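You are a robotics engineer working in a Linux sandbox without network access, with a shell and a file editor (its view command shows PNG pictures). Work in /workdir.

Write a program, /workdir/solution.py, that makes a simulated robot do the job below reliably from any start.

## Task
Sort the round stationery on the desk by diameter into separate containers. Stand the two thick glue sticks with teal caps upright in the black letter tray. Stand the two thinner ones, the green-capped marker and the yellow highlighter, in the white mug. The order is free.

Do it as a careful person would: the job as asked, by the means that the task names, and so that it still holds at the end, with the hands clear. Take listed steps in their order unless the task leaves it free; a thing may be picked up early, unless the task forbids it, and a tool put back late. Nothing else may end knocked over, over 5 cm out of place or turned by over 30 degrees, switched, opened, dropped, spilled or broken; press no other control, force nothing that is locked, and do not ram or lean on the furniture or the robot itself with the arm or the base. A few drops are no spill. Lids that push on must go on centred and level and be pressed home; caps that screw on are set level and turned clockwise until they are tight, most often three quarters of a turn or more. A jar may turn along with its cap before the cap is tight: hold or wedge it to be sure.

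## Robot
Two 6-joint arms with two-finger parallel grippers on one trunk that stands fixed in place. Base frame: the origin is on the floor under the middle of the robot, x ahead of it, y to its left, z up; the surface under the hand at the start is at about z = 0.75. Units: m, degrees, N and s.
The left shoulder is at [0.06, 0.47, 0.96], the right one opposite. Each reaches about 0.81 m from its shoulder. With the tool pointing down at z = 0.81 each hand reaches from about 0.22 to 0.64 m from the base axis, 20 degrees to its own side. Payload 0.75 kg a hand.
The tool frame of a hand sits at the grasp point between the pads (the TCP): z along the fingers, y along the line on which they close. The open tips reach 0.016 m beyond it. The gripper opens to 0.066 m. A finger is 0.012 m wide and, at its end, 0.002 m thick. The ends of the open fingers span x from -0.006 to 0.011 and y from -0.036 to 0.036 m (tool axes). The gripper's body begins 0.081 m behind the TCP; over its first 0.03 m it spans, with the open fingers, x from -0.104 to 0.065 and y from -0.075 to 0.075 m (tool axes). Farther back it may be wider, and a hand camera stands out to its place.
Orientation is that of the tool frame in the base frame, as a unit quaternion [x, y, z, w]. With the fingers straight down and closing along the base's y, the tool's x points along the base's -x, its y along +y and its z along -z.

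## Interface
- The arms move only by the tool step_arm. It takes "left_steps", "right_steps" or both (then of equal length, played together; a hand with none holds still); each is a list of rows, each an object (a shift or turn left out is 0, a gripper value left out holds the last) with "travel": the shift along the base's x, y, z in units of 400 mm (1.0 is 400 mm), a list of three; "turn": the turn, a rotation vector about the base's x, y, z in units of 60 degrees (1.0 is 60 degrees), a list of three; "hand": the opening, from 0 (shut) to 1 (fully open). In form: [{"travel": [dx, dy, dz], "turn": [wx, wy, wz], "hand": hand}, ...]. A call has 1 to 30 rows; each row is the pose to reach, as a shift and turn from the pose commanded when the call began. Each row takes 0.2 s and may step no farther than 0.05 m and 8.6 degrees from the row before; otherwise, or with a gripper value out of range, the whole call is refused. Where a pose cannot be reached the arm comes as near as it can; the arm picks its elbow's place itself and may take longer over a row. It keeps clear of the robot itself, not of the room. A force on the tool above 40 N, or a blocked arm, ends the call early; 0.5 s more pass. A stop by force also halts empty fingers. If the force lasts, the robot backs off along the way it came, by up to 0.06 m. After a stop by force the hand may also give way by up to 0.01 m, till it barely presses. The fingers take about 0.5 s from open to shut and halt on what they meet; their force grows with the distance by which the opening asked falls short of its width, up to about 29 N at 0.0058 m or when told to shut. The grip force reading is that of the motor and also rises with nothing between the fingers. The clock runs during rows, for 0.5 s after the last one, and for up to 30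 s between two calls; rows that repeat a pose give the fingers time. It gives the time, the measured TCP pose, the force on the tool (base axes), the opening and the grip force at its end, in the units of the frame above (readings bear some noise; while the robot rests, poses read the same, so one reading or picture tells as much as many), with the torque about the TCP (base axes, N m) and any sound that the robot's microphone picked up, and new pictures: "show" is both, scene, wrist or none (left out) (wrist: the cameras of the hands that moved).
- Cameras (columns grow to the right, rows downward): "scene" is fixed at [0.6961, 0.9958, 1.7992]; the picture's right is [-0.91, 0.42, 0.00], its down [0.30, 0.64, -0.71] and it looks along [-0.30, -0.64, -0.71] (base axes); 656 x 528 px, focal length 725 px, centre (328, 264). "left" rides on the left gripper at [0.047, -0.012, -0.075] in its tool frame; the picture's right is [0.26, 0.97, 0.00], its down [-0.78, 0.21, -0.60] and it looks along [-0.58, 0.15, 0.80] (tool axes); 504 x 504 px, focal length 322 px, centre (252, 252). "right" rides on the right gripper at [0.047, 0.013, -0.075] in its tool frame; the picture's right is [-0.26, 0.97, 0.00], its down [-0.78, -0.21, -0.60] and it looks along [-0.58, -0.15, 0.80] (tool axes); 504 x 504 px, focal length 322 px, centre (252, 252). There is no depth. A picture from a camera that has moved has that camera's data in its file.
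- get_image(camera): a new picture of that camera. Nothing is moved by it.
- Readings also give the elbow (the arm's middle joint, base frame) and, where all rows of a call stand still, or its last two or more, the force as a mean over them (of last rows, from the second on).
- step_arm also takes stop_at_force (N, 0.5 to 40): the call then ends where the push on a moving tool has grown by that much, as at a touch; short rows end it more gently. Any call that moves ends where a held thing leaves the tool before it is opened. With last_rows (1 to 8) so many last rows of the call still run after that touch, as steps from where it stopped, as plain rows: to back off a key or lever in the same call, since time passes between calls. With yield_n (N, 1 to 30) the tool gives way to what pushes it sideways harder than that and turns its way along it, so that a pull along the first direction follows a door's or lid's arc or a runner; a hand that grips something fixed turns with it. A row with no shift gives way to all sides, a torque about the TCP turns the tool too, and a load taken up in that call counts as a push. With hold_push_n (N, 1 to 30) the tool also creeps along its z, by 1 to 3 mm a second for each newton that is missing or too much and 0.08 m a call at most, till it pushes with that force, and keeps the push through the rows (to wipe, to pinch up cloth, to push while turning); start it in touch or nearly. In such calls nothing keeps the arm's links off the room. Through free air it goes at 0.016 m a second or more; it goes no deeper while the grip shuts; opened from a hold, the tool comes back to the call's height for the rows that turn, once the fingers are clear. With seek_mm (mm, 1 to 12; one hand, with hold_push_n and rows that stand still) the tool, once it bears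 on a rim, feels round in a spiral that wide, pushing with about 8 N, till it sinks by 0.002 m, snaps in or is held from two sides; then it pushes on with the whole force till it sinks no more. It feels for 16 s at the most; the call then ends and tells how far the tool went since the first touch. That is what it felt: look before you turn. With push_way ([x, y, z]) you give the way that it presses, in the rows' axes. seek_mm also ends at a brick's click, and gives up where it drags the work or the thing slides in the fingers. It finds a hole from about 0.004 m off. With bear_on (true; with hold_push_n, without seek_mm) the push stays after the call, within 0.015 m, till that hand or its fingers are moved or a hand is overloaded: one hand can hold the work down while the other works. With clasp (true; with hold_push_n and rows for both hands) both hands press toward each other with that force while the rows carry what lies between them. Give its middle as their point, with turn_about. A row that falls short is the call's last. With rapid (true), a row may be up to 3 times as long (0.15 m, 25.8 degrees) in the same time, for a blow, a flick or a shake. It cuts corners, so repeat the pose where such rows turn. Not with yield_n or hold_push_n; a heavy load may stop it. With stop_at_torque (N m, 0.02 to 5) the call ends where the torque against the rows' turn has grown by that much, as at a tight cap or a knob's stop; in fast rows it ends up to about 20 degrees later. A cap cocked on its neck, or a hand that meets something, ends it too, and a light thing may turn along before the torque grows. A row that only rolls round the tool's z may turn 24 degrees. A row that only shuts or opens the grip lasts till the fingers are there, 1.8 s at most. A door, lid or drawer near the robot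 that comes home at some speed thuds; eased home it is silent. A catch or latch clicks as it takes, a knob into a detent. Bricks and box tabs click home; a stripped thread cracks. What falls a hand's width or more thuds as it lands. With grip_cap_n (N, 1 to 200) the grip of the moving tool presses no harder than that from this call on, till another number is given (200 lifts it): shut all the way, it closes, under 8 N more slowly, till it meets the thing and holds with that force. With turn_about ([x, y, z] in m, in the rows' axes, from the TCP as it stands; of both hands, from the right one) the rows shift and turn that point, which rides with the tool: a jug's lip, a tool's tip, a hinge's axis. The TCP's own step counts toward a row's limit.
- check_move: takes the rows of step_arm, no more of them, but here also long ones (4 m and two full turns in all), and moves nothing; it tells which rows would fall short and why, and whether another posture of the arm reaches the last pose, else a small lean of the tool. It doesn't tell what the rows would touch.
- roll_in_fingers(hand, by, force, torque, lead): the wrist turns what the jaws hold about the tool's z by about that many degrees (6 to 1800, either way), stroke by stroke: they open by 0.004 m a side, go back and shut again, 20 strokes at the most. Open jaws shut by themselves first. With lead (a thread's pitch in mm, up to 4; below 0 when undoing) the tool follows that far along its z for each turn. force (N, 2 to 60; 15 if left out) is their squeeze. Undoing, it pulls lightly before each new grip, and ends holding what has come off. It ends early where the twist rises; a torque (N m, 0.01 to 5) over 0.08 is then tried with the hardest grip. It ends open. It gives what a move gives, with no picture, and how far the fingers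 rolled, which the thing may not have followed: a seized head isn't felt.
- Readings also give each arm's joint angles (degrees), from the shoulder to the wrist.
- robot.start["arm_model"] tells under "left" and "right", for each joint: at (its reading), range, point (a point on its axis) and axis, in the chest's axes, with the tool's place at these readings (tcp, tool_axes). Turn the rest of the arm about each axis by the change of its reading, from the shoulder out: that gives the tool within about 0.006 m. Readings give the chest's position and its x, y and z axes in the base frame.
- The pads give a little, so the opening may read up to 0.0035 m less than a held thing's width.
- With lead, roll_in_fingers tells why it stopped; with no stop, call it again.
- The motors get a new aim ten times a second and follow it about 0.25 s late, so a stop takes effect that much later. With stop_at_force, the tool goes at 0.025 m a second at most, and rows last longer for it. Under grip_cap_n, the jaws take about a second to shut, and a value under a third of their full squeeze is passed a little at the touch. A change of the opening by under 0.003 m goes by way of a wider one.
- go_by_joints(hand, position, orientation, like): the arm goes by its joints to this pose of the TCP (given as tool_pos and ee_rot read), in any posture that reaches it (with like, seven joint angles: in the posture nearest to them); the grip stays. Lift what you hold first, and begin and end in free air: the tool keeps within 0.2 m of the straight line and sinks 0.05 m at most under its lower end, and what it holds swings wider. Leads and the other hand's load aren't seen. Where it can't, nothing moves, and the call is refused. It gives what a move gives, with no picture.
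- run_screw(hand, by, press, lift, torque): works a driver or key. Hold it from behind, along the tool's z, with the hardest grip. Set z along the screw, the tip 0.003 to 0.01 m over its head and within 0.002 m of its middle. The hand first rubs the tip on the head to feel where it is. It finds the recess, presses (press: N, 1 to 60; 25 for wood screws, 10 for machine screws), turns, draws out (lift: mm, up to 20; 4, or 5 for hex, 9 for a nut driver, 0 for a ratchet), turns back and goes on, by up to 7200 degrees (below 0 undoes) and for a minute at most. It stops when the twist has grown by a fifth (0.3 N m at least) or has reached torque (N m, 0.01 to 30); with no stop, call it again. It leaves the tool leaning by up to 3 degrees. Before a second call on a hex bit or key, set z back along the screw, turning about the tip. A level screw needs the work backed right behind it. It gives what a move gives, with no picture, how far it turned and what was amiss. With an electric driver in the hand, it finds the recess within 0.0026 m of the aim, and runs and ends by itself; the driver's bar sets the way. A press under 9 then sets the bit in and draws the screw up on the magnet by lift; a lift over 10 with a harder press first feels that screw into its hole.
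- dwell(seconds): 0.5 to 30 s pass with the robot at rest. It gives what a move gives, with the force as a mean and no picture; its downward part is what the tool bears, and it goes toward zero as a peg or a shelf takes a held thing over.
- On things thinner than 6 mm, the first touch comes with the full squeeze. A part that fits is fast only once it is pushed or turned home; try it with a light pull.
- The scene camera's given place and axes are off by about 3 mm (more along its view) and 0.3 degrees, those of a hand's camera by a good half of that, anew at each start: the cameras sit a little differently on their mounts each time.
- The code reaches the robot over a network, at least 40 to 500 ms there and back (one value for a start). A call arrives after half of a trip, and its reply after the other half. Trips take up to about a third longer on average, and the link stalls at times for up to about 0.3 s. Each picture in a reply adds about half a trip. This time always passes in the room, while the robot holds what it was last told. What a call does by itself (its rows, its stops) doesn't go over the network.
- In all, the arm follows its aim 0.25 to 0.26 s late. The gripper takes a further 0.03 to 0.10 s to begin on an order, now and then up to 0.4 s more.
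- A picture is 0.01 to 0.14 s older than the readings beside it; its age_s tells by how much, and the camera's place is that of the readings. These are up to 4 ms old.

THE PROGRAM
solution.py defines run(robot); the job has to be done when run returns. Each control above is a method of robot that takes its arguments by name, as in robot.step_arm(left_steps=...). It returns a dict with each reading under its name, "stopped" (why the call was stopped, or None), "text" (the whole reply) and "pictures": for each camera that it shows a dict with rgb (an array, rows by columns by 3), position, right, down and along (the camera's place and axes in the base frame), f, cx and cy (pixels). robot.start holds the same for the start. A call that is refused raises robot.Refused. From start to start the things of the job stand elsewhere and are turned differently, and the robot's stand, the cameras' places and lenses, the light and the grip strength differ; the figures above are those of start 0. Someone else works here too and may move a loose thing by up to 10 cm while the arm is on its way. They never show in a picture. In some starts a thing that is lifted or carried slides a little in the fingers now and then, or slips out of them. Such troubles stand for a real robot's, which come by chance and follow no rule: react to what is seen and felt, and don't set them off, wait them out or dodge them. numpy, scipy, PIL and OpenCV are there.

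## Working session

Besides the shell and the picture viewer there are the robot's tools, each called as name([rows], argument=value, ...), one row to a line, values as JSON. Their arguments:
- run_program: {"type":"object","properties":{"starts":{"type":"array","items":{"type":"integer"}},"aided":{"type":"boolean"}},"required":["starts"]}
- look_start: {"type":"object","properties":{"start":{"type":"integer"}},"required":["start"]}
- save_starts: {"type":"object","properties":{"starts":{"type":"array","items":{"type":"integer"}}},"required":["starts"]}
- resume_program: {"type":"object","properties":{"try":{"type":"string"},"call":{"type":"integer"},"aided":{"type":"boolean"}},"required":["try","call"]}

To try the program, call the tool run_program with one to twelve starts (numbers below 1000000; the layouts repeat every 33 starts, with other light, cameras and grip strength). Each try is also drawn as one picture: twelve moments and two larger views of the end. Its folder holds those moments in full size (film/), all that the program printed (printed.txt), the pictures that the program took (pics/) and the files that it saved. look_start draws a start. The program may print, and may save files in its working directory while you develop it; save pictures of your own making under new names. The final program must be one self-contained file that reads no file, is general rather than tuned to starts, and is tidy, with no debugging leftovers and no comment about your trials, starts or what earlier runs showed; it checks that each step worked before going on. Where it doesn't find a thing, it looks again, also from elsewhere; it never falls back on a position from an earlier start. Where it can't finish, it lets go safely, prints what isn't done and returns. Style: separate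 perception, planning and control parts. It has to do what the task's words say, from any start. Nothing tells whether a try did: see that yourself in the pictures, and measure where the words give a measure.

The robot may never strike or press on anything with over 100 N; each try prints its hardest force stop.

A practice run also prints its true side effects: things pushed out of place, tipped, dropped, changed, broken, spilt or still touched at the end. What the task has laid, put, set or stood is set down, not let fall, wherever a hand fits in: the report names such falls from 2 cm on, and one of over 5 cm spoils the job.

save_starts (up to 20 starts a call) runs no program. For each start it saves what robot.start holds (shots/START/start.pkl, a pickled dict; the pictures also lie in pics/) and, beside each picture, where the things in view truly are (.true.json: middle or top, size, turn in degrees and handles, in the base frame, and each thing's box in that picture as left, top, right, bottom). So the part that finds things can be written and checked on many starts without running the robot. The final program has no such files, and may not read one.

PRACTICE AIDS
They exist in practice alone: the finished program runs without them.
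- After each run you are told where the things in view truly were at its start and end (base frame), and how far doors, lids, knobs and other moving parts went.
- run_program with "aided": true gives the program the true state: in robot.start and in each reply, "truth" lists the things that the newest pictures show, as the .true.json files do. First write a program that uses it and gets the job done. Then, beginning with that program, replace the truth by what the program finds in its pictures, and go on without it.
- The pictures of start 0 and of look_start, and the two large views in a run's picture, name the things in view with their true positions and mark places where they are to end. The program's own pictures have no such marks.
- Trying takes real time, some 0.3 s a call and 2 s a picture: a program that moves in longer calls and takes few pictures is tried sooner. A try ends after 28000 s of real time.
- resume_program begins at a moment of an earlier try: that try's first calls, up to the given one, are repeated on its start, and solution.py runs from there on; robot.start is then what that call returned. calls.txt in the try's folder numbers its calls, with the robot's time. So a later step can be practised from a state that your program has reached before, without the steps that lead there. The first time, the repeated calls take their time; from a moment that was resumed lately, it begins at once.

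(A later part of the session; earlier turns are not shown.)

```bash
cd /workdir; cat src/4_world.py
```

```text
# ---------------------------------------------------------------- perception: where everything is

def about(origin, pivot):
    """Matrix that restates a twist about origin as one about pivot."""
    A = np.eye(6)
    A[3:, :3] = np.cross(np.eye(3), pivot - origin).T
    return A


class Frame:
    """A pose to be estimated: in the base frame, or in the tool frame of the hand that carries it."""

    def __init__(self, slot, T=None, hand=None):
        self.slot, self.T, self.hand = slice(slot, slot + 6), T, hand


class Thing(Frame):
    def __init__(self, slot, name, shape):
        super().__init__(slot)
        self.name, self.shape = name, shape
        self.witnesses = ()     # the cameras that confirmed it at the last look
        self.eyes = {}          # for each camera: from where its picture was last used

    @property
    def is_settled(self):
        """Whether two cameras have agreed on its place."""
        return self.T is not None and len(self.eyes) > 1


class Belief:
    """Kalman filter over the arms' joint offsets, the cameras' mounts and the poses of the things."""

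    ARM_ERROR = np.r_[np.array([1.0, 0.3, 0.3, 2.8, 2.0, 2.8]) * DEG, [3.5 * MM] * 3]
    ARM_DRIFT = np.r_[np.array([0.05, 0.05, 0.05, 0.15, 0.15, 0.15]) * DEG, [0.5 * MM] * 3]
    HAND_CAMERA, SCENE_CAMERA = np.repeat([0.2 * DEG, 1.5 * MM], 3), np.repeat([0.35 * DEG, 4 * MM], 3)

    def __init__(self, start, shapes):
        self.chains = {side: Chain(side, start["arm_model"][side], start["chest position"]) for side in SIDES}
        self.joints, self.told, self.openings = {}, {}, {}
        self.arm_slots = {"left": slice(0, 9), "right": slice(9, 18)}
        self.arm_errors = np.zeros(18)
        self.things = [Thing(36 + 6 * k, name, shape) for k, (name, shape) in enumerate(shapes)]
        self.P = np.diag(np.r_[self.ARM_ERROR, self.ARM_ERROR, self.HAND_CAMERA, self.HAND_CAMERA,
                               self.SCENE_CAMERA, np.zeros(6 * len(shapes))] ** 2)
        self.read(start)
        self.cameras = {side: Frame(18 + 6 * k, inv(self.told[side]) @ told_pose(start["pictures"][side]), side)
                        for k, side in enumerate(SIDES)}
        self.cameras["scene"] = Frame(30, told_pose(start["pictures"]["scene"]))
        self.frames = list(self.cameras.values()) + self.things

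    def read(self, reply):
        """Takes in the readings. An arm's errors drift a little as it moves."""
        for side, slot in self.arm_slots.items():
            joints = np.radians(np.delete(reply[side + "_joint angles"], 2))
            self.P[slot, slot] += np.diag(self.ARM_DRIFT ** 2) * abs(joints - self.joints.get(side, joints)).max()
            self.joints[side], self.openings[side] = joints, reply[side + "_width"]
            self.told[side] = pose(Rotation.from_quat(reply[side + "_ee_rot"]).as_matrix(), reply[side + "_tool_pos"])

    def offsets(self, side):
        return self.arm_errors[self.arm_slots[side]][:6]

    def shift(self, side):
        return self.arm_errors[self.arm_slots[side]][6:]

    def posture(self, side):
        return self.joints[side] + self.offsets(side)

    def tool(self, side):
        """The tool's true pose."""
        true, read = self.chains[side].tool([self.posture(side), self.joints[side]])
        return shifted(true, self.shift(side)) @ inv(read) @ self.told[side]

    def where(self, frame):
        return self.tool(frame.hand) @ frame.T if frame.hand else frame.T

    def slopes(self, frame, pivot):
        """The frame's twist about pivot for a unit change of each state."""
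        J, tool = np.zeros((6, len(self.P))), np.eye(4)
        if frame.hand:
            tool = self.tool(frame.hand)
            joints = self.chains[frame.hand].jacobian(self.posture(frame.hand))
            J[:, self.arm_slots[frame.hand]] = np.hstack([about(tool[:3, 3], pivot) @ joints, np.eye(6)[:, 3:]])
        J[:, frame.slot] = about((tool @ frame.T)[:3, 3], pivot) @ np.kron(np.eye(2), tool[:3, :3])
        return J

    def seen_by(self, camera, thing):
        """Slopes of the thing's pose, as that camera sees it."""
        pivot = self.where(thing)[:3, 3]
        return self.slopes(thing, pivot) - self.slopes(self.cameras[camera], pivot)

    def aim(self, picture):
        picture.T = self.where(self.cameras[picture.camera])

    def place(self, thing, T, spread, hand=None):
        """Starts a thing afresh at T, uncertain by spread (degrees about x, y and z, then mm along them)."""
        free = np.eye(6)
        free[:3, :3] -= thing.shape.is_round * np.outer(T[:3, 2], T[:3, 2])
        self.P[thing.slot], self.P[:, thing.slot] = 0, 0
        self.P[thing.slot, thing.slot] = free @ np.diag(spread * np.repeat([DEG, MM], 3)) ** 2 @ free
        thing.T, thing.hand, thing.eyes = T, hand, {}

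    def equations(self, picture, thing, match):
        """A match as six equations for the states: their slopes, their misses and the misses' inverse covariance."""
        T = self.where(thing)
        slopes, misses = match.equations(T, T[:3, 3])
        basis, slopes = np.linalg.qr(slopes)
        A = slopes @ self.seen_by(picture.camera, thing)
        return A, basis.T @ misses, inv(A @ self.P @ A.T + np.eye(len(A)))

    def surprise(self, picture, thing, match):
        _, misses, weights = self.equations(picture, thing, match)
        return misses @ weights @ misses

    def fuse(self, picture, thing, match):
        total = np.zeros(len(self.P))
        for _ in range(3):
            A, misses, weights = self.equations(picture, thing, match)
            gain = self.P @ A.T @ weights
            step = gain @ (misses + A @ total) - total
            total += step
            self.arm_errors = self.arm_errors + step[:18]
            for frame in self.frames:
                if frame.T is not None:
                    frame.T = twisted(frame.T, step[frame.slot])
            self.aim(picture)
        self.P = self.P - gain @ A @ self.P
        self.P = (self.P + self.P.T) / 2

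    def save(self):
        return self.P.copy(), self.arm_errors, [dict(vars(frame)) for frame in self.frames]

    def restore(self, saved):
        self.P, self.arm_errors = saved[0].copy(), saved[1]
        for frame, fields in zip(self.frames, saved[2]):
            vars(frame).update(fields)

    def distance(self, points, without=()):
        """Distance from points to the nearest known thing."""
        gaps = [thing.shape.distance(carry(inv(self.where(thing)), points))
                for thing in self.things if thing.T is not None and thing not in without]
        return np.min(gaps, 0) if gaps else np.ones(points.shape[:-1])

    def arm_balls(self, side):
        middles, radii = self.chains[side].balls(self.posture(side), self.openings[side])
        return middles + self.shift(side), radii


class World(Belief):
    """Keeps the belief in line with the pictures, and finds things anew that are not where they were."""

    AREA = np.array([[0.17, -0.62], [0.80, 0.68]])
    RESTING, LOOSE = (0.3, 0.3, 6, 8, 8, 0.4), (9, 9, 9, 7, 7, 6)
    GRIPPED, SLID = (1, 2.5, 1, 2, 0.4, 2), (1.5, 10, 1.5, 10, 0.5, 10)

    def __init__(self, start):
        super().__init__(start, [("mug", Mug()), ("marker", MARKER), ("highlighter", HIGHLIGHTER),
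                                 ("first glue stick", GLUE_STICK), ("second glue stick", GLUE_STICK),
                                 ("letter tray", Tray()), ("monitor", Monitor())])
        self.mug, self.marker, self.highlighter, *self.sticks, self.tray, self.monitor = self.things
        self.rng = np.random.default_rng(0)
        self.handle_weighed_at = np.zeros(3)

    def held(self, side):
        return next((thing for thing in self.things if thing.hand == side), None)

    def grasp(self, rod, side):
        """Notes that the pads have closed on the rod, which centres it between them."""
        T = inv(self.tool(side)) @ rod.T
        self.place(rod, pose(turn(1, np.arctan2(T[0, 2], T[2, 2])), T[:3, 3] * (1, 0, 1)), self.GRIPPED, side)

    def release(self, rod):
        """Notes that the rod was let go: it comes to rest upright or flat, or else leans on something."""
        T = self.where(rod)
        rest = max(rod.shape.rests(), key=lambda rest: rest[:3, 2] @ T[:3, 2])
        rest = shifted(rest, (T[0, 3], T[1, 3], self.level(T[:3, 3])))
        rests = rest[:3, 2] @ T[:3, 2] > 0.99 and abs(rest[2, 3] - T[2, 3]) < 0.006
        self.place(rod, *((rest, self.RESTING) if rests else (T, self.LOOSE)))
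        rod.witnesses = ()

    def lose(self, thing):
        thing.T, thing.hand, thing.witnesses = None, None, ()

    def home(self, rod):
        return self.tray if rod in self.sticks else self.mug

    def is_home(self, rod):
        """Whether the rod stands in its container."""
        home = self.home(rod)
        if rod.T is None or home.T is None or rod.hand:
            return False
        T = inv(home.T) @ rod.T
        foot = T[:3, 3] - np.sign(T[2, 2]) * T[:3, 2] * rod.shape.length / 2
        if home is self.tray:
            return T[2, 2] > np.cos(8 * DEG) and foot[2] < 0.012 and np.all(abs(foot[:2]) < home.shape.half - 0.01)
        return abs(T[2, 2]) > np.cos(45 * DEG) and foot[2] < 0.04 and norm(foot[:2]) < home.shape.radius

    def observe(self, reply):
        self.read(reply)
        pictures = [Picture(camera, reply["pictures"][camera]) for camera in ("scene", *SIDES) if camera in reply["pictures"]]
        for picture in pictures:
            self.aim(picture)
            side = picture.camera
            picture.blank_robot([self.arm_balls(arm) for arm in SIDES if arm != side],
                                (self.told[side], self.openings[side]) if side in SIDES else None)
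            if side in SIDES:
                self.align(picture)
        for thing in self.things:
            self.revise(thing, pictures)
        self.weigh_handle(pictures)

    def align(self, picture):
        """Corrects what is known of an arm by fitting all known things at once to its hand's picture.

        If they do not show where they should, it tries again as if nothing were known of that arm."""
        things = [thing for thing in self.things if thing.T is not None and thing.shape.is_round and not thing.hand]
        outlines = [Outline(picture, thing.shape, thing.T, self.hiding(thing)) for thing in things]
        in_view = [(thing, outline) for thing, outline in zip(things, outlines) if outline.measure(1)[2].sum() >= 20]
        slot, pivot = self.arm_slots[picture.camera], picture.T[:3, 3]
        J = self.slopes(self.cameras[picture.camera], pivot)
        for doubt in (0, 1) if len(in_view) > 1 else ():
            P = self.P.copy()
            P[slot, slot] += doubt * np.diag(self.ARM_ERROR ** 2)
            twist = best_twist([outline for _, outline in in_view], pivot, 1.5 * J @ P @ J.T, self.rng)
            matches = [(thing, Match(picture, thing.shape, twisted(thing.T, about(pivot, thing.T[:3, 3]) @ twist),
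                                     np.diag(np.repeat([DEG, 3 * MM], 3) ** 2), self.hiding(thing), self.rng))
                       for thing, _ in in_view]
            good = [(thing, match) for thing, match in matches if match.shown >= 18 and match.quality >= 0.8]
            if len(good) > 1:
                self.P = P
                for thing, match in good:
                    if self.surprise(picture, thing, match) < 40:
                        self.take_in(picture, thing, match)
                return

    def take_in(self, picture, thing, match):
        """Fuses a match, unless that camera has shown the thing from the same place before."""
        eye = inv(self.where(thing)) @ picture.T[:, 3]
        if norm(eye - thing.eyes.get(picture.camera, 0)) > 0.02:
            self.fuse(picture, thing, match)
            thing.eyes = {**thing.eyes, picture.camera: inv(self.where(thing)) @ picture.T[:, 3]}

    def hiding(self, thing):
        others = [(one.shape, inv(self.where(one))) for one in self.things if one is not thing and one.T is not None]
        return occlusion(lambda points: np.min([np.ones(len(points))] + [s.distance(carry(T, points)) for s, T in others], 0))

    def follow(self, thing, pictures):
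        """Fits the thing to each picture where it is believed to be, and takes in the good fits."""
        matches, hidden = [], self.hiding(thing)
        thing.witnesses = ()
        for picture in pictures:
            self.aim(picture)
            T, J = self.where(thing), self.seen_by(picture.camera, thing)
            floor = np.repeat([0.1 * DEG, 0.6 * thing.shape.slack + 0.3 * MM], 3)
            match = Match(picture, thing.shape, T, J @ self.P @ J.T + np.diag(floor ** 2), hidden, self.rng)
            matches.append(match)
            if match.shown >= 15 and match.quality >= 0.8 * thing.shape.clean:
                thing.witnesses += (picture.camera,)
                self.take_in(picture, thing, match)
        return matches

    def revise(self, thing, pictures):
        """Follows the thing; where the pictures are in doubt about it, weighs other places against this one."""
        clean = thing.shape.clean

        def merit(matches):
            return sum(m.shown - 2.5 * clean * m.missed for m in matches)

        def is_clean(matches):
            return thing.witnesses and sum((1 - clean) * m.shown - clean * m.missed for m in matches) >= 0

        if thing.hand:
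            self.P[thing.slot, thing.slot] += np.diag([0, 0.5 * DEG, 0, 0.5 * MM, 0, 0.5 * MM]) ** 2
            thing.eyes = {}
        before, hand, is_settled = self.save(), thing.hand, thing.is_settled
        best, to_beat = before, 0
        if thing.T is not None:
            matches = self.follow(thing, pictures)
            is_denied = any(m.missed >= 10 and m.quality < 0.6 * clean for m in matches)
            if is_clean(matches) or is_settled and (thing is self.monitor or not is_denied):
                return
            if is_denied and merit(matches) < -10 and not thing.witnesses and not hand:
                self.lose(thing)
            best, to_beat = self.save(), max(merit(matches), 0) + (20 if is_settled and thing.witnesses else 5)
        for picture in pictures:
            self.restore(before)
            self.aim(picture)
            for T, spread, oddness in self.guesses(thing, picture):
                self.restore(before)
                self.place(thing, T, spread, hand)
                matches = self.follow(thing, [picture])
                if not thing.witnesses or matches[0].share < 0.3 or self.is_twin(thing, picture):
                    continue
                matches += self.follow(thing, [one for one in pictures if one is not picture])
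                thing.witnesses += (picture.camera,)
                if merit(matches) - oddness > to_beat:
                    best, to_beat = self.save(), merit(matches) - oddness + 2
                    if is_clean(matches) and len(thing.witnesses) > 1 and not oddness:
                        return
        self.restore(best)

    def is_twin(self, thing, picture):
        """Whether the picture has the thing's cap where that of another of its kind is known to be."""
        def to_cap(one):
            return (self.where(one) @ (0, 0, 0.03, 1) - picture.T[:, 3])[:3]
        return any(norm(np.cross(to_cap(twin), unit(to_cap(thing)))) < 0.018 for twin in self.things
                   if twin is not thing and twin.shape is thing.shape and twin.T is not None)

    def level(self, point):
        """Height of the surface under a point."""
        inside = self.tray.T is not None and np.all(abs(inv(self.tray.T) @ np.r_[point, 1])[:2] < self.tray.shape.half)
        return DESK + inside * self.tray.shape.floor

    def guesses(self, thing, picture):
        """Poses, with their uncertainty, at which the picture may show the thing."""
        shape = thing.shape
        if thing.hand:
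            pitches = np.array([0, 20, -20, 45, -45]) * DEG if picture.camera == thing.hand else []
            return [(pose(turn(1, pitch)) @ thing.T, self.SLID, 0) for pitch in pitches]
        if not isinstance(shape, Rod):
            tiles = np.mgrid[0.3:0.7:0.15, -0.45:0.65:0.15, DESK:1:1].reshape(3, -1).T
            anchors = [shifted(rest, tile) for tile in tiles for rest in shape.rests()]
            step = 0.005 if thing is self.mug else 0.0125
            return [(T, self.RESTING, 0) for T in sweep(picture, shape, anchors, 0.075, step, 5)]
        anchors, eye = [], picture.T[:3, 3]
        for pixel, area in colour_spots(picture, shape):
            ray = picture.rays(pixel)
            depth = (DESK + 0.04 - eye[2]) / min(ray[2], -1e-6)
            spot = eye + depth * ray
            if np.all((spot[:2] > self.AREA[0]) & (spot[:2] < self.AREA[1])) and 1e-4 < area * (depth / picture.f) ** 2 < 0.01:
                for rest in shape.rests():
                    for start, end, _ in [band for band in shape.bands if band[1] - band[0] > 0.02]:
                        band = rest[:3] @ (0, 0, (start + end - shape.length) / 2, 1) + self.level(spot) * UP
                        anchors.append(shifted(rest, eye + ray * (band[2] - eye[2]) / ray[2] - band + self.level(spot) * UP))
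        standing = sweep(picture, shape, [T for T in anchors if T[2, 2] > 0.5], 0.018, 0.003, 3)
        flat = sweep(picture, shape, [T for T in anchors if T[2, 2] < 0.5], 0.018, 0.003, 4)
        leaning = [] if self.mug.T is None or not anchors else sweep(
            picture, shape, [self.mug.T @ T for T in self.mug.shape.leans(shape)], 0.003, 0.003, 3)
        return ([(T, self.RESTING, 0) for T in standing] + [(T, self.RESTING, 14 * bool(shape.stripes)) for T in flat]
                + [(T, self.LOOSE, 8) for T in leaning] + [(T, self.LOOSE, 28) for T in flat[:2]])

    def weigh_handle(self, pictures):
        """Gathers what the pictures tell of the way that the mug's handle points."""
        if self.mug.T is None:
            return
        mug, foot = self.mug.shape, self.mug.T[:3, 3]
        evidence = mug.evidence * (norm(foot - self.handle_weighed_at) < 0.012)
        hidden = occlusion(lambda points: np.minimum(self.distance(points, [self.mug]),
                                                     tube_distance(points - foot, -1, mug.radius, 0, mug.height)))
        for picture in pictures:
            if picture.camera in self.mug.witnesses:
                self.aim(picture)
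                evidence = evidence + handle_evidence(picture, mug, self.mug.T, hidden)
        mug.weigh_handle(evidence)
        self.handle_weighed_at = foot
```

```bash
cd /workdir; cat src/5_planning.py
```

```text
# ---------------------------------------------------------------- planning

class Setback(Exception):
    """A step did not work out and has to be planned again."""


@dataclass
class Move:
    """A straight way in to a pose at which a rod is grasped or set down."""
    side: str
    rod: Thing
    anchor: Thing           # the thing to which the goal is fixed
    goal: np.ndarray        # in the anchor's frame: the tool's pose for a grasp, else the rod's
    posture: np.ndarray
    opening: float
    cost: float
    way_out: np.ndarray = None      # from the goal to the hover pose
    route: list = None              # postures that lead to the hover pose


class Space:
    """The room that one arm has, given all that is known."""

    MARGINS = {Rod: 0.003, Mug: 0.003, Tray: 0.005, Monitor: 0.009}
    PLATFORM = (-0.4, -0.63, 0), (0.175, 0.63, 0.833)
    POLE = (-0.4, -0.08, 0), (-0.1, 0.08, 2)
    HAND_HULL = np.array([(-0.015, 0, -0.105), (0, 0, -0.03), (0, 0, -0.18)]), np.array([0.11, 0.06, 0.06])

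    def __init__(self, world, side, other_posture=None):
        self.world, self.side, self.chain = world, side, world.chains[side]
        chain, q = world.chains[other(side)], world.posture(other(side)) if other_posture is None else other_posture
        links = chain.link_balls(q)
        self.other_arm = (np.vstack([carry(chain.tool(q), self.HAND_HULL[0]), links[0]]),
                          np.r_[self.HAND_HULL[1], links[1]])
        self.things = [thing for thing in world.things if thing.T is not None and not thing.hand]
        tops = [thing.T[2, 3] + abs(thing.T[2, 2]) * thing.shape.length / 2 for thing in self.things
                if isinstance(thing.shape, Rod)]
        self.ceiling = max(tops + [DESK + 0.1]) + 0.02

    def postures(self, T):
        return self.chain.postures(shifted(T, -self.world.shift(self.side)))

    def tool(self, q):
        return shifted(self.chain.tool(q), self.world.shift(self.side))

    def line(self, posture, A, B, count=None):
        """Postures that take the tool straight from A to B, starting near posture; None if there are none."""
        twist = twist_between(A, B)
        count = count or int(max(norm(twist[3:]) / 0.012, norm(twist[:3]) / (4 * DEG))) + 1
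        options, possible = self.chain.postures(np.array([
            shifted(twisted(A, twist * k / count), -self.world.shift(self.side)) for k in range(count + 1)]), 0.01)
        wrist = abs(options[0] - posture).sum(1).argmin()
        smooth = abs(np.diff(options[:, wrist], axis=0)).max() < 14 * DEG
        return options[:, wrist] if smooth and possible[1:, wrist].all() else None

    def room(self, points, radii, without=None):
        """How far balls stay from all things, beyond the margins."""
        return np.min([thing.shape.distance(carry(inv(thing.T), points)) - self.MARGINS[type(thing.shape)]
                       for thing in self.things if thing is not without] + [np.ones(points.shape[:-1])], 0) - radii

    def gap(self, q, opening, load=None, without=None, aloft=False):
        """For each posture: the least room that the arm, and its load (rod, pose in the hand), have."""
        middles, radii = self.chain.balls(q, opening)
        middles, is_tip = middles + self.world.shift(self.side), radii < 0.0135
        is_tip[2 * sum(len(xs) for xs, *_ in Chain.FINGER):] = False
        radii = radii + np.where(is_tip, 0, 0.003)
        radii[-10:] += 0.006
        height = middles[..., 2] - radii - (self.ceiling - 0.01 if aloft else DESK)
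        robot = [box_distance(middles, *box) for box in (self.PLATFORM, self.POLE)]
        robot += [tube_distance(middles - chain.shoulder, -1, 0.1, -0.2, 0.04) for chain in self.world.chains.values()]
        robot.append((norm(middles[..., None, :] - self.other_arm[0], axis=-1) - self.other_arm[1]).min(-1) - 0.03)
        gaps = [self.room(middles, radii, without), (np.min(robot, 0) - radii - 0.004)[..., :-4],
                np.where(is_tip & (height > -0.002) & (not aloft), 1, height)]
        if load is not None:
            middles, radii = load[0].shape.balls()
            middles = carry(self.tool(q) @ load[1], middles)
            gaps.append(self.room(middles, radii, load[0]) + (0 if aloft else 0.003))
            gaps += [middles[..., 2] - radii - self.ceiling + 0.01] if aloft else []
        return np.min([gap.min(-1) for gap in gaps], 0)

    def load(self):
        rod = self.world.held(self.side)
        return rod and (rod, rod.T)

    def ways_out(self, T, opening, load, slanted=False):
        """Straight shifts that bring the hand, and its load, from T to above all loose things."""
        middles, radii = self.chain.hand_balls(opening)
        if load is not None:
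            middles, radii = np.vstack([middles, carry(load[1], load[0].shape.balls()[0])]), np.r_[radii, load[0].shape.balls()[1]]
        rise = max(self.ceiling + 0.012 - np.min(carry(T, middles)[:, 2] - radii), 0)
        ways = [-T[:3, 2], unit(UP - T[:3, 2]), UP] if load is None else [UP, unit(UP - T[:3, 2])]
        ways += [unit(UP + 0.8 * aside) for aside in heading(np.arange(0, 360, 45) * DEG)] if slanted else []
        return [way * rise / way[2] for way in ways if way[2] > 0.55]

    def way_out(self, posture, T, ways, *burden):
        """The first of the ways that has about as much room as any: its shift, its postures and its room."""
        lines = [(way, self.line(posture, T, shifted(T, way))) for way in ways]
        found = [(way, line, self.gap(line[1:], *burden).min()) for way, line in lines if line is not None]
        enough = min(max([gap for *_, gap in found], default=0) - MM, 0.008)
        return next((entry for entry in found if entry[2] >= enough), (None, None, -1))

    def lowered(self, posture):
        """The lowest pose straight under the tool's at which neither the hand nor its load runs into anything."""
        (rod, H), T = self.load(), self.tool(posture)
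        middles, radii = rod.shape.balls()
        while True:
            lower = shifted(T, -0.003 * UP)
            line, places = self.line(posture, T, lower), carry(lower @ H, middles)
            if (line is None or self.gap(line[1:], 2 * rod.shape.radius, (rod, H)).min() < -0.003
                    or np.min(places[:, 2] - radii) < self.world.level(places[0])):
                return T
            posture, T = line[-1], lower

    def route(self, start, goal, opening, load, rng):
        """Postures that lead from start to goal above all loose things; None if there are none.

        With a load, the wrist stays bent to the same side."""
        ends = np.array([start, goal])
        end_gaps = np.minimum(self.gap(ends, opening, load, aloft=True) - 2 * MM, 0.008)
        front = min(self.tool(ends)[:, 0, 3].min(), 0.35) - (0.04 if load else 0.15)

        def is_free(q):
            nearness = np.maximum(1 - abs(q[:, None] - ends).max(-1) / (25 * DEG), 0)
            needed = (0.008 + nearness * (end_gaps - 0.008)).min(1)
            is_bent = (load is None) | (q[:, 4] * np.sign(start[4]) > min(abs(start[4]) - DEG, 10 * DEG))
            return (self.gap(q, opening, load, aloft=True) > needed) & (self.tool(q)[:, 0, 3] > front) & is_bent

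        def is_open(a, b):
            return is_free(np.linspace(a, b, int(abs(b - a).max() / (2.5 * DEG)) + 3)[1:-1]).all()

        if is_open(start, goal):
            return [goal]
        noise = rng.normal(size=(900, 6)) * rng.uniform(0.2, 1.5, (900, 1)) * np.radians([15, 15, 18, 25, 25, 25])
        nodes = start + rng.uniform(-0.1, 1.1, (900, 1)).clip(0, 1) * (goal - start) + noise
        nodes = nodes[np.all((nodes > Chain.LIMITS[:, 0] + 0.1) & (nodes < Chain.LIMITS[:, 1] - 0.1), 1)]
        nodes = np.vstack([ends, nodes[is_free(nodes) & (abs(nodes[:, 4]) > 0.15)][:200]])
        lengths = norm((nodes[:, None] - nodes) * (2, 2, 2, 1, 1, 0.7), axis=-1) ** 1.2 + 0.4
        proven = set()
        for _ in range(250):
            before, chain = dijkstra(lengths, indices=0, return_predecessors=True)[1], [1]
            while before[chain[0]] >= 0:
                chain.insert(0, before[chain[0]])
            if chain[0] != 0:
                return None
            for edge in zip(chain, chain[1:]):
                if edge not in proven and not is_open(*nodes[list(edge)]):
                    lengths[edge] = lengths[edge[::-1]] = np.inf
                    break
                proven.add(edge)
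            else:
                return list(nodes[chain[1:]])
        return None


def awkwardness(q):
    """Cost of postures with a straight wrist, a stretched elbow or a joint near its end."""
    to_end = np.minimum(q - Chain.LIMITS[:, 0], Chain.LIMITS[:, 1] - q)
    return (np.maximum(1 - abs(q[..., 4]) / (40 * DEG), 0) ** 2 * 4 + np.maximum(1 - q[..., 2] / (70 * DEG), 0) * 2
            + np.sum(np.maximum(1 - to_end / (20 * DEG), 0) ** 2, -1))


def tightness(gap):
    return np.where(gap > 0, 0.012 / (np.maximum(gap, 0) + 0.004), np.inf)


class Planner:
    LOOKOUT = np.radians([35, -25, 95, 0, 82, 0])

    def __init__(self, world):
        self.world, self.rng = world, np.random.default_rng(1)
        self.shunned = []       # moves that did not work out

    def grips(self, rod):
        """Poses of the rod in the hand, each with its cost: held near an end, the rest pointing away from the hand."""
        shape, found = rod.shape, []
        for angle in np.arange(-90, 91, 7.5) * DEG:
            reach = (shape.radius - 0.0032 - 0.0025 * np.cos(angle)) / max(abs(np.sin(angle)), 0.01)
            between_pads = np.array([0.0025, 0, max(0.0135 - reach, 0.003)])
            for way in (1,) if rod in self.world.sticks else (1, -1):
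                R = turn(1, np.pi * (way > 0) - angle)
                for from_end, dislike in ((0.006 + 0.13 * shape.length, 0), (0.012, 0.8), (0.4 * shape.length, 1.0)):
                    H = pose(R, between_pads - way * (shape.length / 2 - from_end) * R[:, 2])
                    found.append((H, dislike + 2.0 * (way < 0)))
        return found

    def spots(self, rod, into):
        """Poses in which the rod may be set down in a container or on the desk (None), with their costs."""
        world, shape, yaws = self.world, rod.shape, np.arange(0, 360, 15) * DEG
        if into is world.mug:
            mug, feet = into.shape, np.vstack([np.zeros(3), 0.008 * heading(yaws[::4]), 0.016 * heading(yaws[::2])])
            yaw, lean, foot = (a.ravel() for a in np.meshgrid(yaws, np.radians([-18, -11, -5, 5, 11, 18]), range(len(feet))))
            R, feet = turn(2, yaw) @ turn(1, lean), feet[foot]
            floor = mug.floor + 0.6 * shape.radius * abs(np.sin(lean)) - 0.5 * MM
            poses = into.T @ pose(R, feet + floor[:, None] * UP + R[..., 2] * shape.length / 2)
            costs = -25 * np.sum(feet * heading(yaw), 1) * np.sign(lean) + 0.5
        else:
            if into is world.tray:
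                grid = np.mgrid[-0.06:0.061:0.03, -0.105:0.106:0.035, 0:1].reshape(3, -1).T
                places, costs = carry(into.T, grid + (into.shape.floor - MM) * UP), 8 * norm(grid, axis=1)
            else:
                places = np.mgrid[0.36:0.53:0.04, -0.2:0.21:0.04, DESK:1:1].reshape(3, -1).T
                places = places[[world.level(place) == DESK for place in places]]
                costs = 5 * norm(places[:, :2] - (0.42, 0), axis=1)
            rests = [pose(turn(2, yaw), shape.length / 2 * UP) for yaw in yaws] if shape.stripes else []
            if into is None:
                rests += [pose(lying(yaw) @ turn(2, roll), shape.radius * UP) for yaw in yaws[::2] for roll in (0, np.pi)]
            poses = np.array([shifted(rest, place) for place in places for rest in rests])
            costs = np.repeat(costs, len(rests)) + 3 * (poses[:, 2, 2] < 0.5) * bool(shape.stripes)
        middles, radii = shape.balls()
        room = Space(world, "left").room(carry(poses, middles[2:]), radii[2:], rod).min(1)
        costs = costs + tightness(room) + (0 if into is world.mug else 3 * np.maximum(1 - room / 0.06, 0))
        best = np.argsort(costs)[:min(np.isfinite(costs).sum(), 700)]
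        return poses[best], costs[best]

    def ranked(self, space, tools, costs, start, *burden, keep_wrist=False):
        """The tool poses that the arm can take, the best first: (cost, index, posture)."""
        options, possible = space.postures(tools)
        bend = options[..., 4] * np.sign(start[4]) if keep_wrist else abs(options[..., 4])
        index, wrist = np.nonzero(possible & (bend > 12 * DEG) & np.isfinite(costs)[:, None])
        q = options[index, wrist]
        if not len(q):
            return []
        costs = costs[index] + awkwardness(q) + tightness(space.gap(q, *burden))
        costs += 0.12 * norm(q - start, axis=1) + self.rng.uniform(0, 0.05, len(q))
        for move in self.shunned:
            likeness = np.sum(tools[index, :3, :3] * space.tool(move.posture)[:3, :3], (1, 2))
            costs += (move.side == space.side) * (likeness > 2.85)
        return [(costs[k], index[k], q[k]) for k in np.argsort(costs) if np.isfinite(costs[k])]

    def settings(self, space, rod, H, into, spots, start):
        """Ways to set down a rod that is held as H, the best first."""
        poses, costs = spots
        if into is self.world.mug and H[:3, 2] @ H[:3, 3] > 0:
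            poses = poses @ pose(turn(1, np.pi))
        tools, shut = poses @ inv(H), 2 * rod.shape.radius
        opening = shut + (0.01 if into is self.world.mug else 0.02)
        for cost, k, q in self.ranked(space, tools, costs, start, opening, None, rod, keep_wrist=True)[:25]:
            way = space.ways_out(tools[k], shut, (rod, H))[0]
            if into is self.world.mug:
                way = poses[k][:3, 2] * way[2] / poses[k][2, 2]
            way, line, gap = space.way_out(q, tools[k], [way], shut, (rod, H), rod)
            if gap > 0 and space.gap(line[-1:], shut, (rod, H), rod, True)[0] > 0 and space.way_out(
                    q, tools[k], space.ways_out(tools[k], opening, None), opening, None, rod)[2] > 0:
                anchor = into or self.world.monitor
                yield Move(space.side, rod, anchor, inv(anchor.T) @ poses[k], line[-1], opening, cost, way)

    def plan_setting(self, side, into):
        rod, space, start = self.world.held(side), Space(self.world, side), self.world.posture(side)
        for move in self.settings(space, rod, rod.T, into, self.spots(rod, into), start):
            move.route = space.route(start, move.posture, 2 * rod.shape.radius, space.load(), self.rng)
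            if move.route:
                return move
        return None

    def graspings(self, space, rod):
        """Grasps that an arm can take, the best first: (cost, posture, tool pose, opening, grip number)."""
        grips, axis = self.grips(rod), rod.T[:3, 2]
        is_flat = abs(axis[2]) < 0.7
        level = unit(np.cross(UP, axis)) if is_flat else unit(np.cross(axis, (1, 0, 0)))
        T = pose(np.array([np.cross(level, axis), level, axis]).T, rod.T[:3, 3])
        rolls = np.radians([0, 180, 12, -12, 168, 192] if is_flat else np.arange(0, 360, 15))
        tools = (T @ pose(turn(2, rolls)) @ inv(np.array([H for H, _ in grips]))[:, None]).reshape(-1, 4, 4)
        tilts = np.arccos(np.clip(-tools[:, 2, 2], -1, 1)) * -np.sign(tools[:, 2, 0])
        costs = np.repeat([cost for _, cost in grips], len(rolls)) + 0.8 * (tilts - 20 * DEG) ** 2
        found = []
        for spare, dislike in ((0.022, 0), (0.011, 1.2)):
            opening = 2 * rod.shape.radius + spare
            middles, radii = space.chain.hand_balls(opening)
            sunk = self.world.level(T[:3, 3]) + 0.6 * MM - np.min(carry(tools, middles[:4])[..., 2] - radii[:4], 1)
            back = np.maximum(sunk, 0) / np.maximum(-tools[:, 2, 2], 0.1)
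            raised = shifted(tools, -back[:, None] * tools[:, :3, 2])
            ranked = self.ranked(space, raised, np.where(back < 0.004, costs + 600 * back + dislike, np.inf),
                                 self.world.posture(space.side), opening, None, rod)
            found += [(cost, q, raised[k], opening, k // len(rolls)) for cost, k, q in ranked]
        return sorted(found, key=lambda entry: entry[0])

    def plan_grasp(self, rod, into):
        """The best grasp from which the rod can be set down there; the other arm is taken to be at its lookout."""
        grips, spots, moves, onward = self.grips(rod), self.spots(rod, into), [], {}
        for side in SIDES:
            space = Space(self.world, side, self.LOOKOUT)
            for cost, q, tool, opening, grip in self.graspings(space, rod)[:400]:
                if len(moves) > 3 and cost + min(onward.values()) > sorted(m.cost for m in moves)[3]:
                    break
                load = rod, grips[grip][0]
                key = side, grip, q[4] > 0
                if key not in onward:
                    setting = next(self.settings(space, *load, into, spots, q), None)
                    onward[key] = setting.cost if setting else np.inf
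                if onward[key] == np.inf:
                    continue
                way, line, gap = space.way_out(q, tool, space.ways_out(tool, opening, None), opening, None, rod)
                shut = 2 * rod.shape.radius
                if gap > 0 and space.gap(line[-1:], opening, None, rod, True)[0] > 0 and space.way_out(
                        q, tool, space.ways_out(tool, shut, load, True), shut, load, rod)[2] > -2 * MM:
                    total = cost + onward[key] + 0.5 * tightness(gap) + awkwardness(line).max()
                    moves.append(Move(side, rod, rod, inv(rod.T) @ tool, line[-1], opening, total, way))
        for move in sorted(moves, key=lambda move: move.cost)[:12]:
            space = Space(self.world, move.side, self.LOOKOUT)
            move.route = space.route(self.world.posture(move.side), move.posture, FULL_OPENING, None, self.rng)
            if move.route:
                return move
        return None

    def plan_view(self, side, point, tried):
        """A route to a posture from which the hand's camera has a clear view of a point, unlike the eyes tried."""
        world, space = self.world, Space(self.world, side)
        yaw, tilt, roll, away = (a.ravel() for a in np.meshgrid(
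            np.arange(0, 360, 20) * DEG, np.radians([0, 20, 40]), (0, np.pi), (0.26, 0.36)))
        R = turn(2, yaw) @ turn(1, np.pi - tilt) @ turn(2, roll)
        eyes = point - away[:, None] * (R @ unit(np.array([-0.2, 0, 1])))
        tools = pose(R, eyes - R @ world.cameras[side].T[:3, 3])
        sights = point + np.linspace(0.25, 1, 25)[:, None] * (eyes - point)[:, None]
        blocked = np.minimum(world.distance(sights), (norm(sights[..., None, :] - space.other_arm[0], axis=-1)
                                                      - space.other_arm[1]).min(-1) + 0.04).min(1) < 0.005
        costs = 4.0 * blocked + sum(3 * np.exp(-norm(eyes - eye, axis=1) / 0.1) for eye in tried)
        for _, k, q in self.ranked(space, tools, costs, world.posture(side), FULL_OPENING, None, None, True)[:5]:
            route = space.route(world.posture(side), q, FULL_OPENING, None, self.rng)
            if route:
                return route, eyes[k]
        return None, None
```

```bash
cd /workdir; cat src/6_control.py src/7_job.py
```

```text
# ---------------------------------------------------------------- control

class Arm:
    """Moves one arm to true poses, making up for its joints' offsets, sag and friction."""

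    FRICTION = np.radians([0.2, 1.05, 0.48, 0.22, 0.28, 0.25])
    SAG = np.radians([0, 0.2, 0.11, 0.7, 0.47, 0])

    def __init__(self, robot, world, side):
        self.robot, self.world, self.side, self.chain = robot, world, side, world.chains[side]
        self.resume()

    def sag(self, joints):
        return self.SAG * self.chain.gravity(joints)

    def resume(self):
        """Forgets how far the joints trail their aims."""
        joints = self.world.joints[self.side]
        self.aim, self.ways = joints + self.sag(joints), np.zeros(6)
        self.middle = self.middle_in_air = np.zeros(6)

    def aims(self, postures):
        """The joint aims that take the arm through these true postures."""
        at, aims = self.world.joints[self.side], []
        for joints in np.asarray(postures) - self.world.offsets(self.side):
            moves = abs(joints - at) > 0.08 * DEG
            self.ways, at = np.where(moves, np.sign(joints - at), self.ways), np.where(moves, joints, at)
            aims.append(at + self.sag(at) + self.middle + self.ways * self.FRICTION)
        return aims

    def call(self, control, **arguments):
        try:
            reply = control(**arguments)
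        except self.robot.Refused as refusal:
            raise Setback(f"a move was refused: {refusal}") from None
        self.world.read(reply)
        return reply

    def arrive(self, reply, aim):
        """Learns from where the joints came to rest."""
        if reply["stopped"]:
            self.resume()
            raise Setback(f"the {self.side} arm was stopped: {reply['stopped']}")
        joints = self.world.joints[self.side]
        self.aim, self.middle = aim, aim - joints - self.sag(joints) - self.ways * self.FRICTION

    def travel(self, route):
        """Goes through the postures of a route: in short rows with a load, else by the joints."""
        for goal in route:
            start = self.world.posture(self.side)
            if self.world.held(self.side):
                self.follow(np.linspace(start, goal, self.rows(start, goal) + 1)[1:])
            else:
                for posture in np.linspace(start, goal, self.legs(start, goal) + 1)[1:]:
                    self.swing(posture)
        self.middle_in_air = self.middle

    def swing(self, posture):
        self.middle = np.zeros(6)
        aim = self.aims([posture])[0]
        T = self.chain.tool(aim)
        self.arrive(self.call(
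            self.robot.go_by_joints, hand=self.side, position=T[:3, 3].tolist(),
            orientation=Rotation.from_matrix(T[:3, :3]).as_quat().tolist(),
            like=np.insert(np.degrees(aim), 2, 0).tolist()), aim)

    def rows(self, start, goal):
        """How many rows a gentle swing takes."""
        tools = self.chain.tool(np.linspace(start, goal, 11))
        twists = np.array([twist_between(A, B) for A, B in zip(tools, tools[1:])])
        return 1 + int(max(10 * norm(twists[:, 3:], axis=1).max() / 0.02,
                           10 * norm(twists[:, :3], axis=1).max() / (4 * DEG), abs(goal - start).max() / (5 * DEG)))

    def legs(self, start, goal):
        """Into how many legs a swing has to be cut so that none strays far from a straight line."""
        for count in range(1, 6):
            tips = self.chain.tool(np.linspace(start, goal, 8 * count + 1))[:, :3, 3]
            legs = [tips[8 * k:8 * k + 9] for k in range(count)]
            if all(leg[:, 2].min() > min(leg[0, 2], leg[-1, 2]) - 0.03
                   and norm(leg - np.linspace(leg[0], leg[-1], 9), axis=1).max() < 0.14 for leg in legs):
                break
        return count

    def follow(self, postures):
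        for first in range(0, len(postures), 30):
            aims, rows = self.aims(postures[first:first + 30]), []
            for aim in aims:
                twist = twist_between(self.chain.tool(self.aim), self.chain.tool(aim))
                rows.append({"travel": (twist[3:] / 0.4).tolist(), "turn": (twist[:3] / (60 * DEG)).tolist()})
            self.arrive(self.call(self.robot.step_arm, **{self.side + "_steps": rows}), aims[-1])

    def glide(self, goal, pace, passes, may_touch=False):
        """Takes the tool straight to goal, by pace in each row; further passes correct what it misses by."""
        space = Space(self.world, self.side)
        if not may_touch:
            self.middle = self.middle_in_air
        for _ in range(passes):
            posture = self.world.posture(self.side)
            twist = twist_between(space.tool(posture), goal)
            count = int(max(norm(twist[3:]) / pace, norm(twist[:3]) / (3 * DEG))) + 1
            line = space.line(posture, space.tool(posture), goal, count)
            if line is None:
                raise Setback(f"the {self.side} arm cannot go straight there")
            self.follow(line[1:])
            if not may_touch:
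                self.middle_in_air = self.middle
            if self.is_at(goal):
                return

    def is_at(self, goal, tolerance=0.002):
        miss = twist_between(self.world.tool(self.side), goal)
        return max(norm(miss[3:]), 0.08 * norm(miss[:3])) < tolerance

    def set_opening(self, *openings):
        rows = [{"hand": float(np.clip(opening / FULL_OPENING, 0, 1))} for opening in openings + openings[-1:]]
        self.call(self.robot.step_arm, **{self.side + "_steps": rows})


# ---------------------------------------------------------------- the job

class Job:
    ROUNDS = 50
    SEARCH_POINTS = [(0.42, -0.05), (0.40, -0.35), (0.42, 0.30), (0.60, 0.05), (0.30, 0.10), (0.55, -0.30)]

    def __init__(self, robot):
        self.robot, self.world = robot, World(robot.start)
        self.planner = Planner(self.world)
        self.arms = {side: Arm(robot, self.world, side) for side in SIDES}
        self.rods = [*self.world.sticks, self.world.highlighter, self.world.marker]
        self.attempts = {rod: 0 for rod in self.rods}

    # Looking

    def look(self):
        self.world.observe(self.robot.step_arm(left_steps=[{}], right_steps=[{}], show="both"))

    def look_from_elsewhere(self, thing, hands, is_enough, views=3):
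        """Takes a free hand's camera to other views of a thing, or over the desk, till is_enough() holds."""
        tried, points = [], [np.array([x, y, DESK + 0.04]) for x, y in self.SEARCH_POINTS]
        while not is_enough() and (points if thing.T is None else views):
            if thing.T is None:
                point = points.pop(0)
            else:
                point, views = self.world.where(thing)[:3, 3] + thing.shape.focus * UP, views - 1
            for side in sorted(hands, key=lambda side: norm(self.world.chains[side].shoulder - point)):
                route, eye = self.planner.plan_view(side, point, tried)
                if route:
                    tried.append(eye)
                    self.arms[side].set_opening(FULL_OPENING)
                    self.arms[side].travel(route)
                    self.look()
                    break

    def make_sure_of(self, thing):
        """Sees to it that two cameras have placed the thing and, if it is loose, that it is in sight now."""
        self.look_from_elsewhere(thing, SIDES, lambda: thing.is_settled and (
            thing.witnesses or thing is self.world.monitor))
        if thing.T is None:
            raise Setback(f"the {thing.name} is not to be seen")

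    # Moving

    def check_load(self, side):
        rod = self.world.held(side)
        if rod and self.world.openings[side] < rod.shape.radius:
            self.world.lose(rod)
            raise Setback(f"the {rod.name} slipped out of the hand")

    def withdraw(self, side, without=None):
        """Brings a hand, and what it holds, straight up above all loose things."""
        space, posture, opening = Space(self.world, side), self.world.posture(side), self.world.openings[side]
        tool = space.tool(posture)
        ways = space.ways_out(tool, opening, space.load(), True)
        rod = self.world.held(side)
        if rod and self.world.mug.T is not None and norm((self.world.where(rod) - self.world.mug.T)[:2, 3]) < 0.035:
            axis = self.world.where(rod)[:3, 2]
            ways = [axis * ways[0][2] / axis[2]] * int(abs(axis[2]) > 0.8) + ways
        if ways[0][2] > 0.008:
            way = space.way_out(posture, tool, ways, opening, space.load(), without)[0]
            if way is None:
                raise Setback(f"the {side} hand has no way up")
            self.arms[side].glide(shifted(tool, way), 0.01, 1)

    def park(self, side):
        """Takes an empty hand to its lookout. Returns whether it had to move."""
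        world = self.world
        if world.held(side) or abs(world.posture(side) - Planner.LOOKOUT).max() < 6 * DEG:
            return False
        route = Space(world, side).route(world.posture(side), Planner.LOOKOUT, FULL_OPENING, None, self.planner.rng)
        if not route:
            raise Setback(f"the {side} arm has no way back")
        self.arms[side].travel(route)
        self.arms[side].set_opening(FULL_OPENING)
        return True

    def approach(self, move):
        """Takes the hand in to the goal in stages, and checks before each that all is still as planned."""
        world, arm, rod, anchor = self.world, self.arms[move.side], move.rod, move.anchor
        planned, is_setting = anchor.T, bool(rod.hand)

        def has_moved():
            if anchor.T is None:
                return True
            change = twist_between(planned, anchor.T)
            return norm(change[3:]) > 0.012 + 5 * anchor.shape.slack or norm(change[:3]) > 12 * DEG

        self.planner.shunned.append(move)
        arm.travel(move.route)
        near = unit(move.way_out) * min(0.025 if is_setting else 0.045, norm(move.way_out))
        for stage, short in enumerate((near, 0 * near, 0 * near)):
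            self.look()
            self.check_load(move.side)
            for thing in dict.fromkeys([anchor, rod]):
                if stage == 0 and thing is not world.monitor:
                    self.look_from_elsewhere(thing, [other(move.side)], lambda: thing.witnesses or has_moved(), 2)
            if has_moved():
                self.planner.shunned.pop()
                raise Setback(f"the {anchor.name} is not where it was")
            goal = anchor.T @ move.goal @ (inv(rod.T) if is_setting else np.eye(4))
            if stage == 2 and arm.is_at(goal, 0.003):
                break
            space, posture = Space(world, move.side), world.posture(move.side)
            for start, end in ((shifted(goal, short), goal), (space.tool(posture), shifted(goal, short))):
                line = space.line(posture, start, end)
                if line is None or space.gap(line[1:], world.openings[move.side], space.load(), rod).min() < -0.003:
                    raise Setback(f"the way in with the {rod.name} is not free")
            if stage == 0:
                arm.glide(shifted(goal, short), 0.012, 3)
            else:
                arm.glide(goal, 0.005, 3 - stage, may_touch=True)

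    def pick_up(self, move):
        world, arm, rod = self.world, self.arms[move.side], move.rod
        self.park(other(move.side))
        arm.set_opening(move.opening)
        self.approach(move)
        width = 2 * rod.shape.radius
        arm.set_opening(width + 0.006, width, 0, 0)
        if abs(world.openings[move.side] - width + 0.002) > 0.004:
            arm.set_opening(move.opening)
            raise Setback(f"the fingers did not close on the {rod.name}")
        self.planner.shunned.clear()
        world.grasp(rod, move.side)
        self.withdraw(move.side)
        self.look()
        self.check_load(move.side)

    def set_down(self, side):
        """Sets what a hand holds into its container or, where that cannot be reached, on the desk."""
        world, rod = self.world, self.world.held(side)
        home = world.home(rod)
        self.look_from_elsewhere(home, [other(side)], lambda: home.is_settled, 2)
        self.park(other(side))
        move = home.T is not None and self.planner.plan_setting(side, home) or self.planner.plan_setting(side, None)
        if not move:
            raise Setback(f"there is no way to set the {rod.name} down")
        self.approach(move)
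        self.planner.shunned.clear()
        self.let_go(side, move.opening)
        self.look()

    def let_go(self, side, opening):
        rod = self.world.held(side)
        self.world.release(rod)
        self.arms[side].set_opening(2 * rod.shape.radius, rod.shape.radius + opening / 2, opening)
        self.withdraw(side, rod)

    def recover(self):
        """After a setback: brings the hands clear and looks afresh."""
        for step in (self.check_load, self.withdraw):
            for side in SIDES:
                try:
                    step(side)
                except Setback as setback:
                    print(setback)
        self.look()

    def give_up(self):
        """Lowers whatever is still held onto what lies under it, lets go and takes the hands away."""
        for side in SIDES:
            try:
                if self.world.held(side):
                    space = Space(self.world, side)
                    self.arms[side].glide(space.lowered(self.world.posture(side)), 0.008, 1, may_touch=True)
                    self.let_go(side, self.world.openings[side] + 0.015)
                self.park(side)
            except Setback as setback:
                print(setback)

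    def next_step(self):
        """Does the next thing that needs doing. Returns whether all is done."""
        world = self.world
        for side in SIDES:
            if world.held(side):
                self.set_down(side)
                return False
        waiting = [rod for rod in self.rods if not world.is_home(rod)]
        if not waiting or any(thing.T is None for thing in world.things):
            if sum(self.park(side) for side in SIDES):
                self.look()
                waiting = [rod for rod in self.rods if not world.is_home(rod)]
        if not waiting:
            for rod in self.rods:
                self.make_sure_of(rod)
            for side in SIDES:
                self.park(side)
            return all(world.is_home(rod) for rod in self.rods)
        rod = min(waiting, key=lambda rod: self.attempts[rod] // 3)
        self.attempts[rod] += 1
        for thing in (world.monitor, world.home(rod), rod):
            self.make_sure_of(thing)
        if not world.is_home(rod) and world.home(rod).T is not None:
            move = self.planner.plan_grasp(rod, world.home(rod)) or self.planner.plan_grasp(rod, None)
            if not move:
                raise Setback(f"there is no way to grasp the {rod.name}")
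            self.pick_up(move)
        return False

    def sort(self):
        self.world.observe({**self.robot.start, "pictures": {"scene": self.robot.start["pictures"]["scene"]}})
        self.world.lose(self.world.tray)
        troubled = False
        for _ in range(self.ROUNDS):
            try:
                if troubled:
                    self.recover()
                troubled = False
                if self.next_step():
                    print("Done: the glue sticks stand in the letter tray and the pens in the mug.")
                    return
            except Setback as setback:
                print(setback)
                troubled = True
        self.give_up()
        print("Not done:", ", ".join(rod.name for rod in self.rods if not self.world.is_home(rod)))


def run(robot):
    Job(robot).sort()
```

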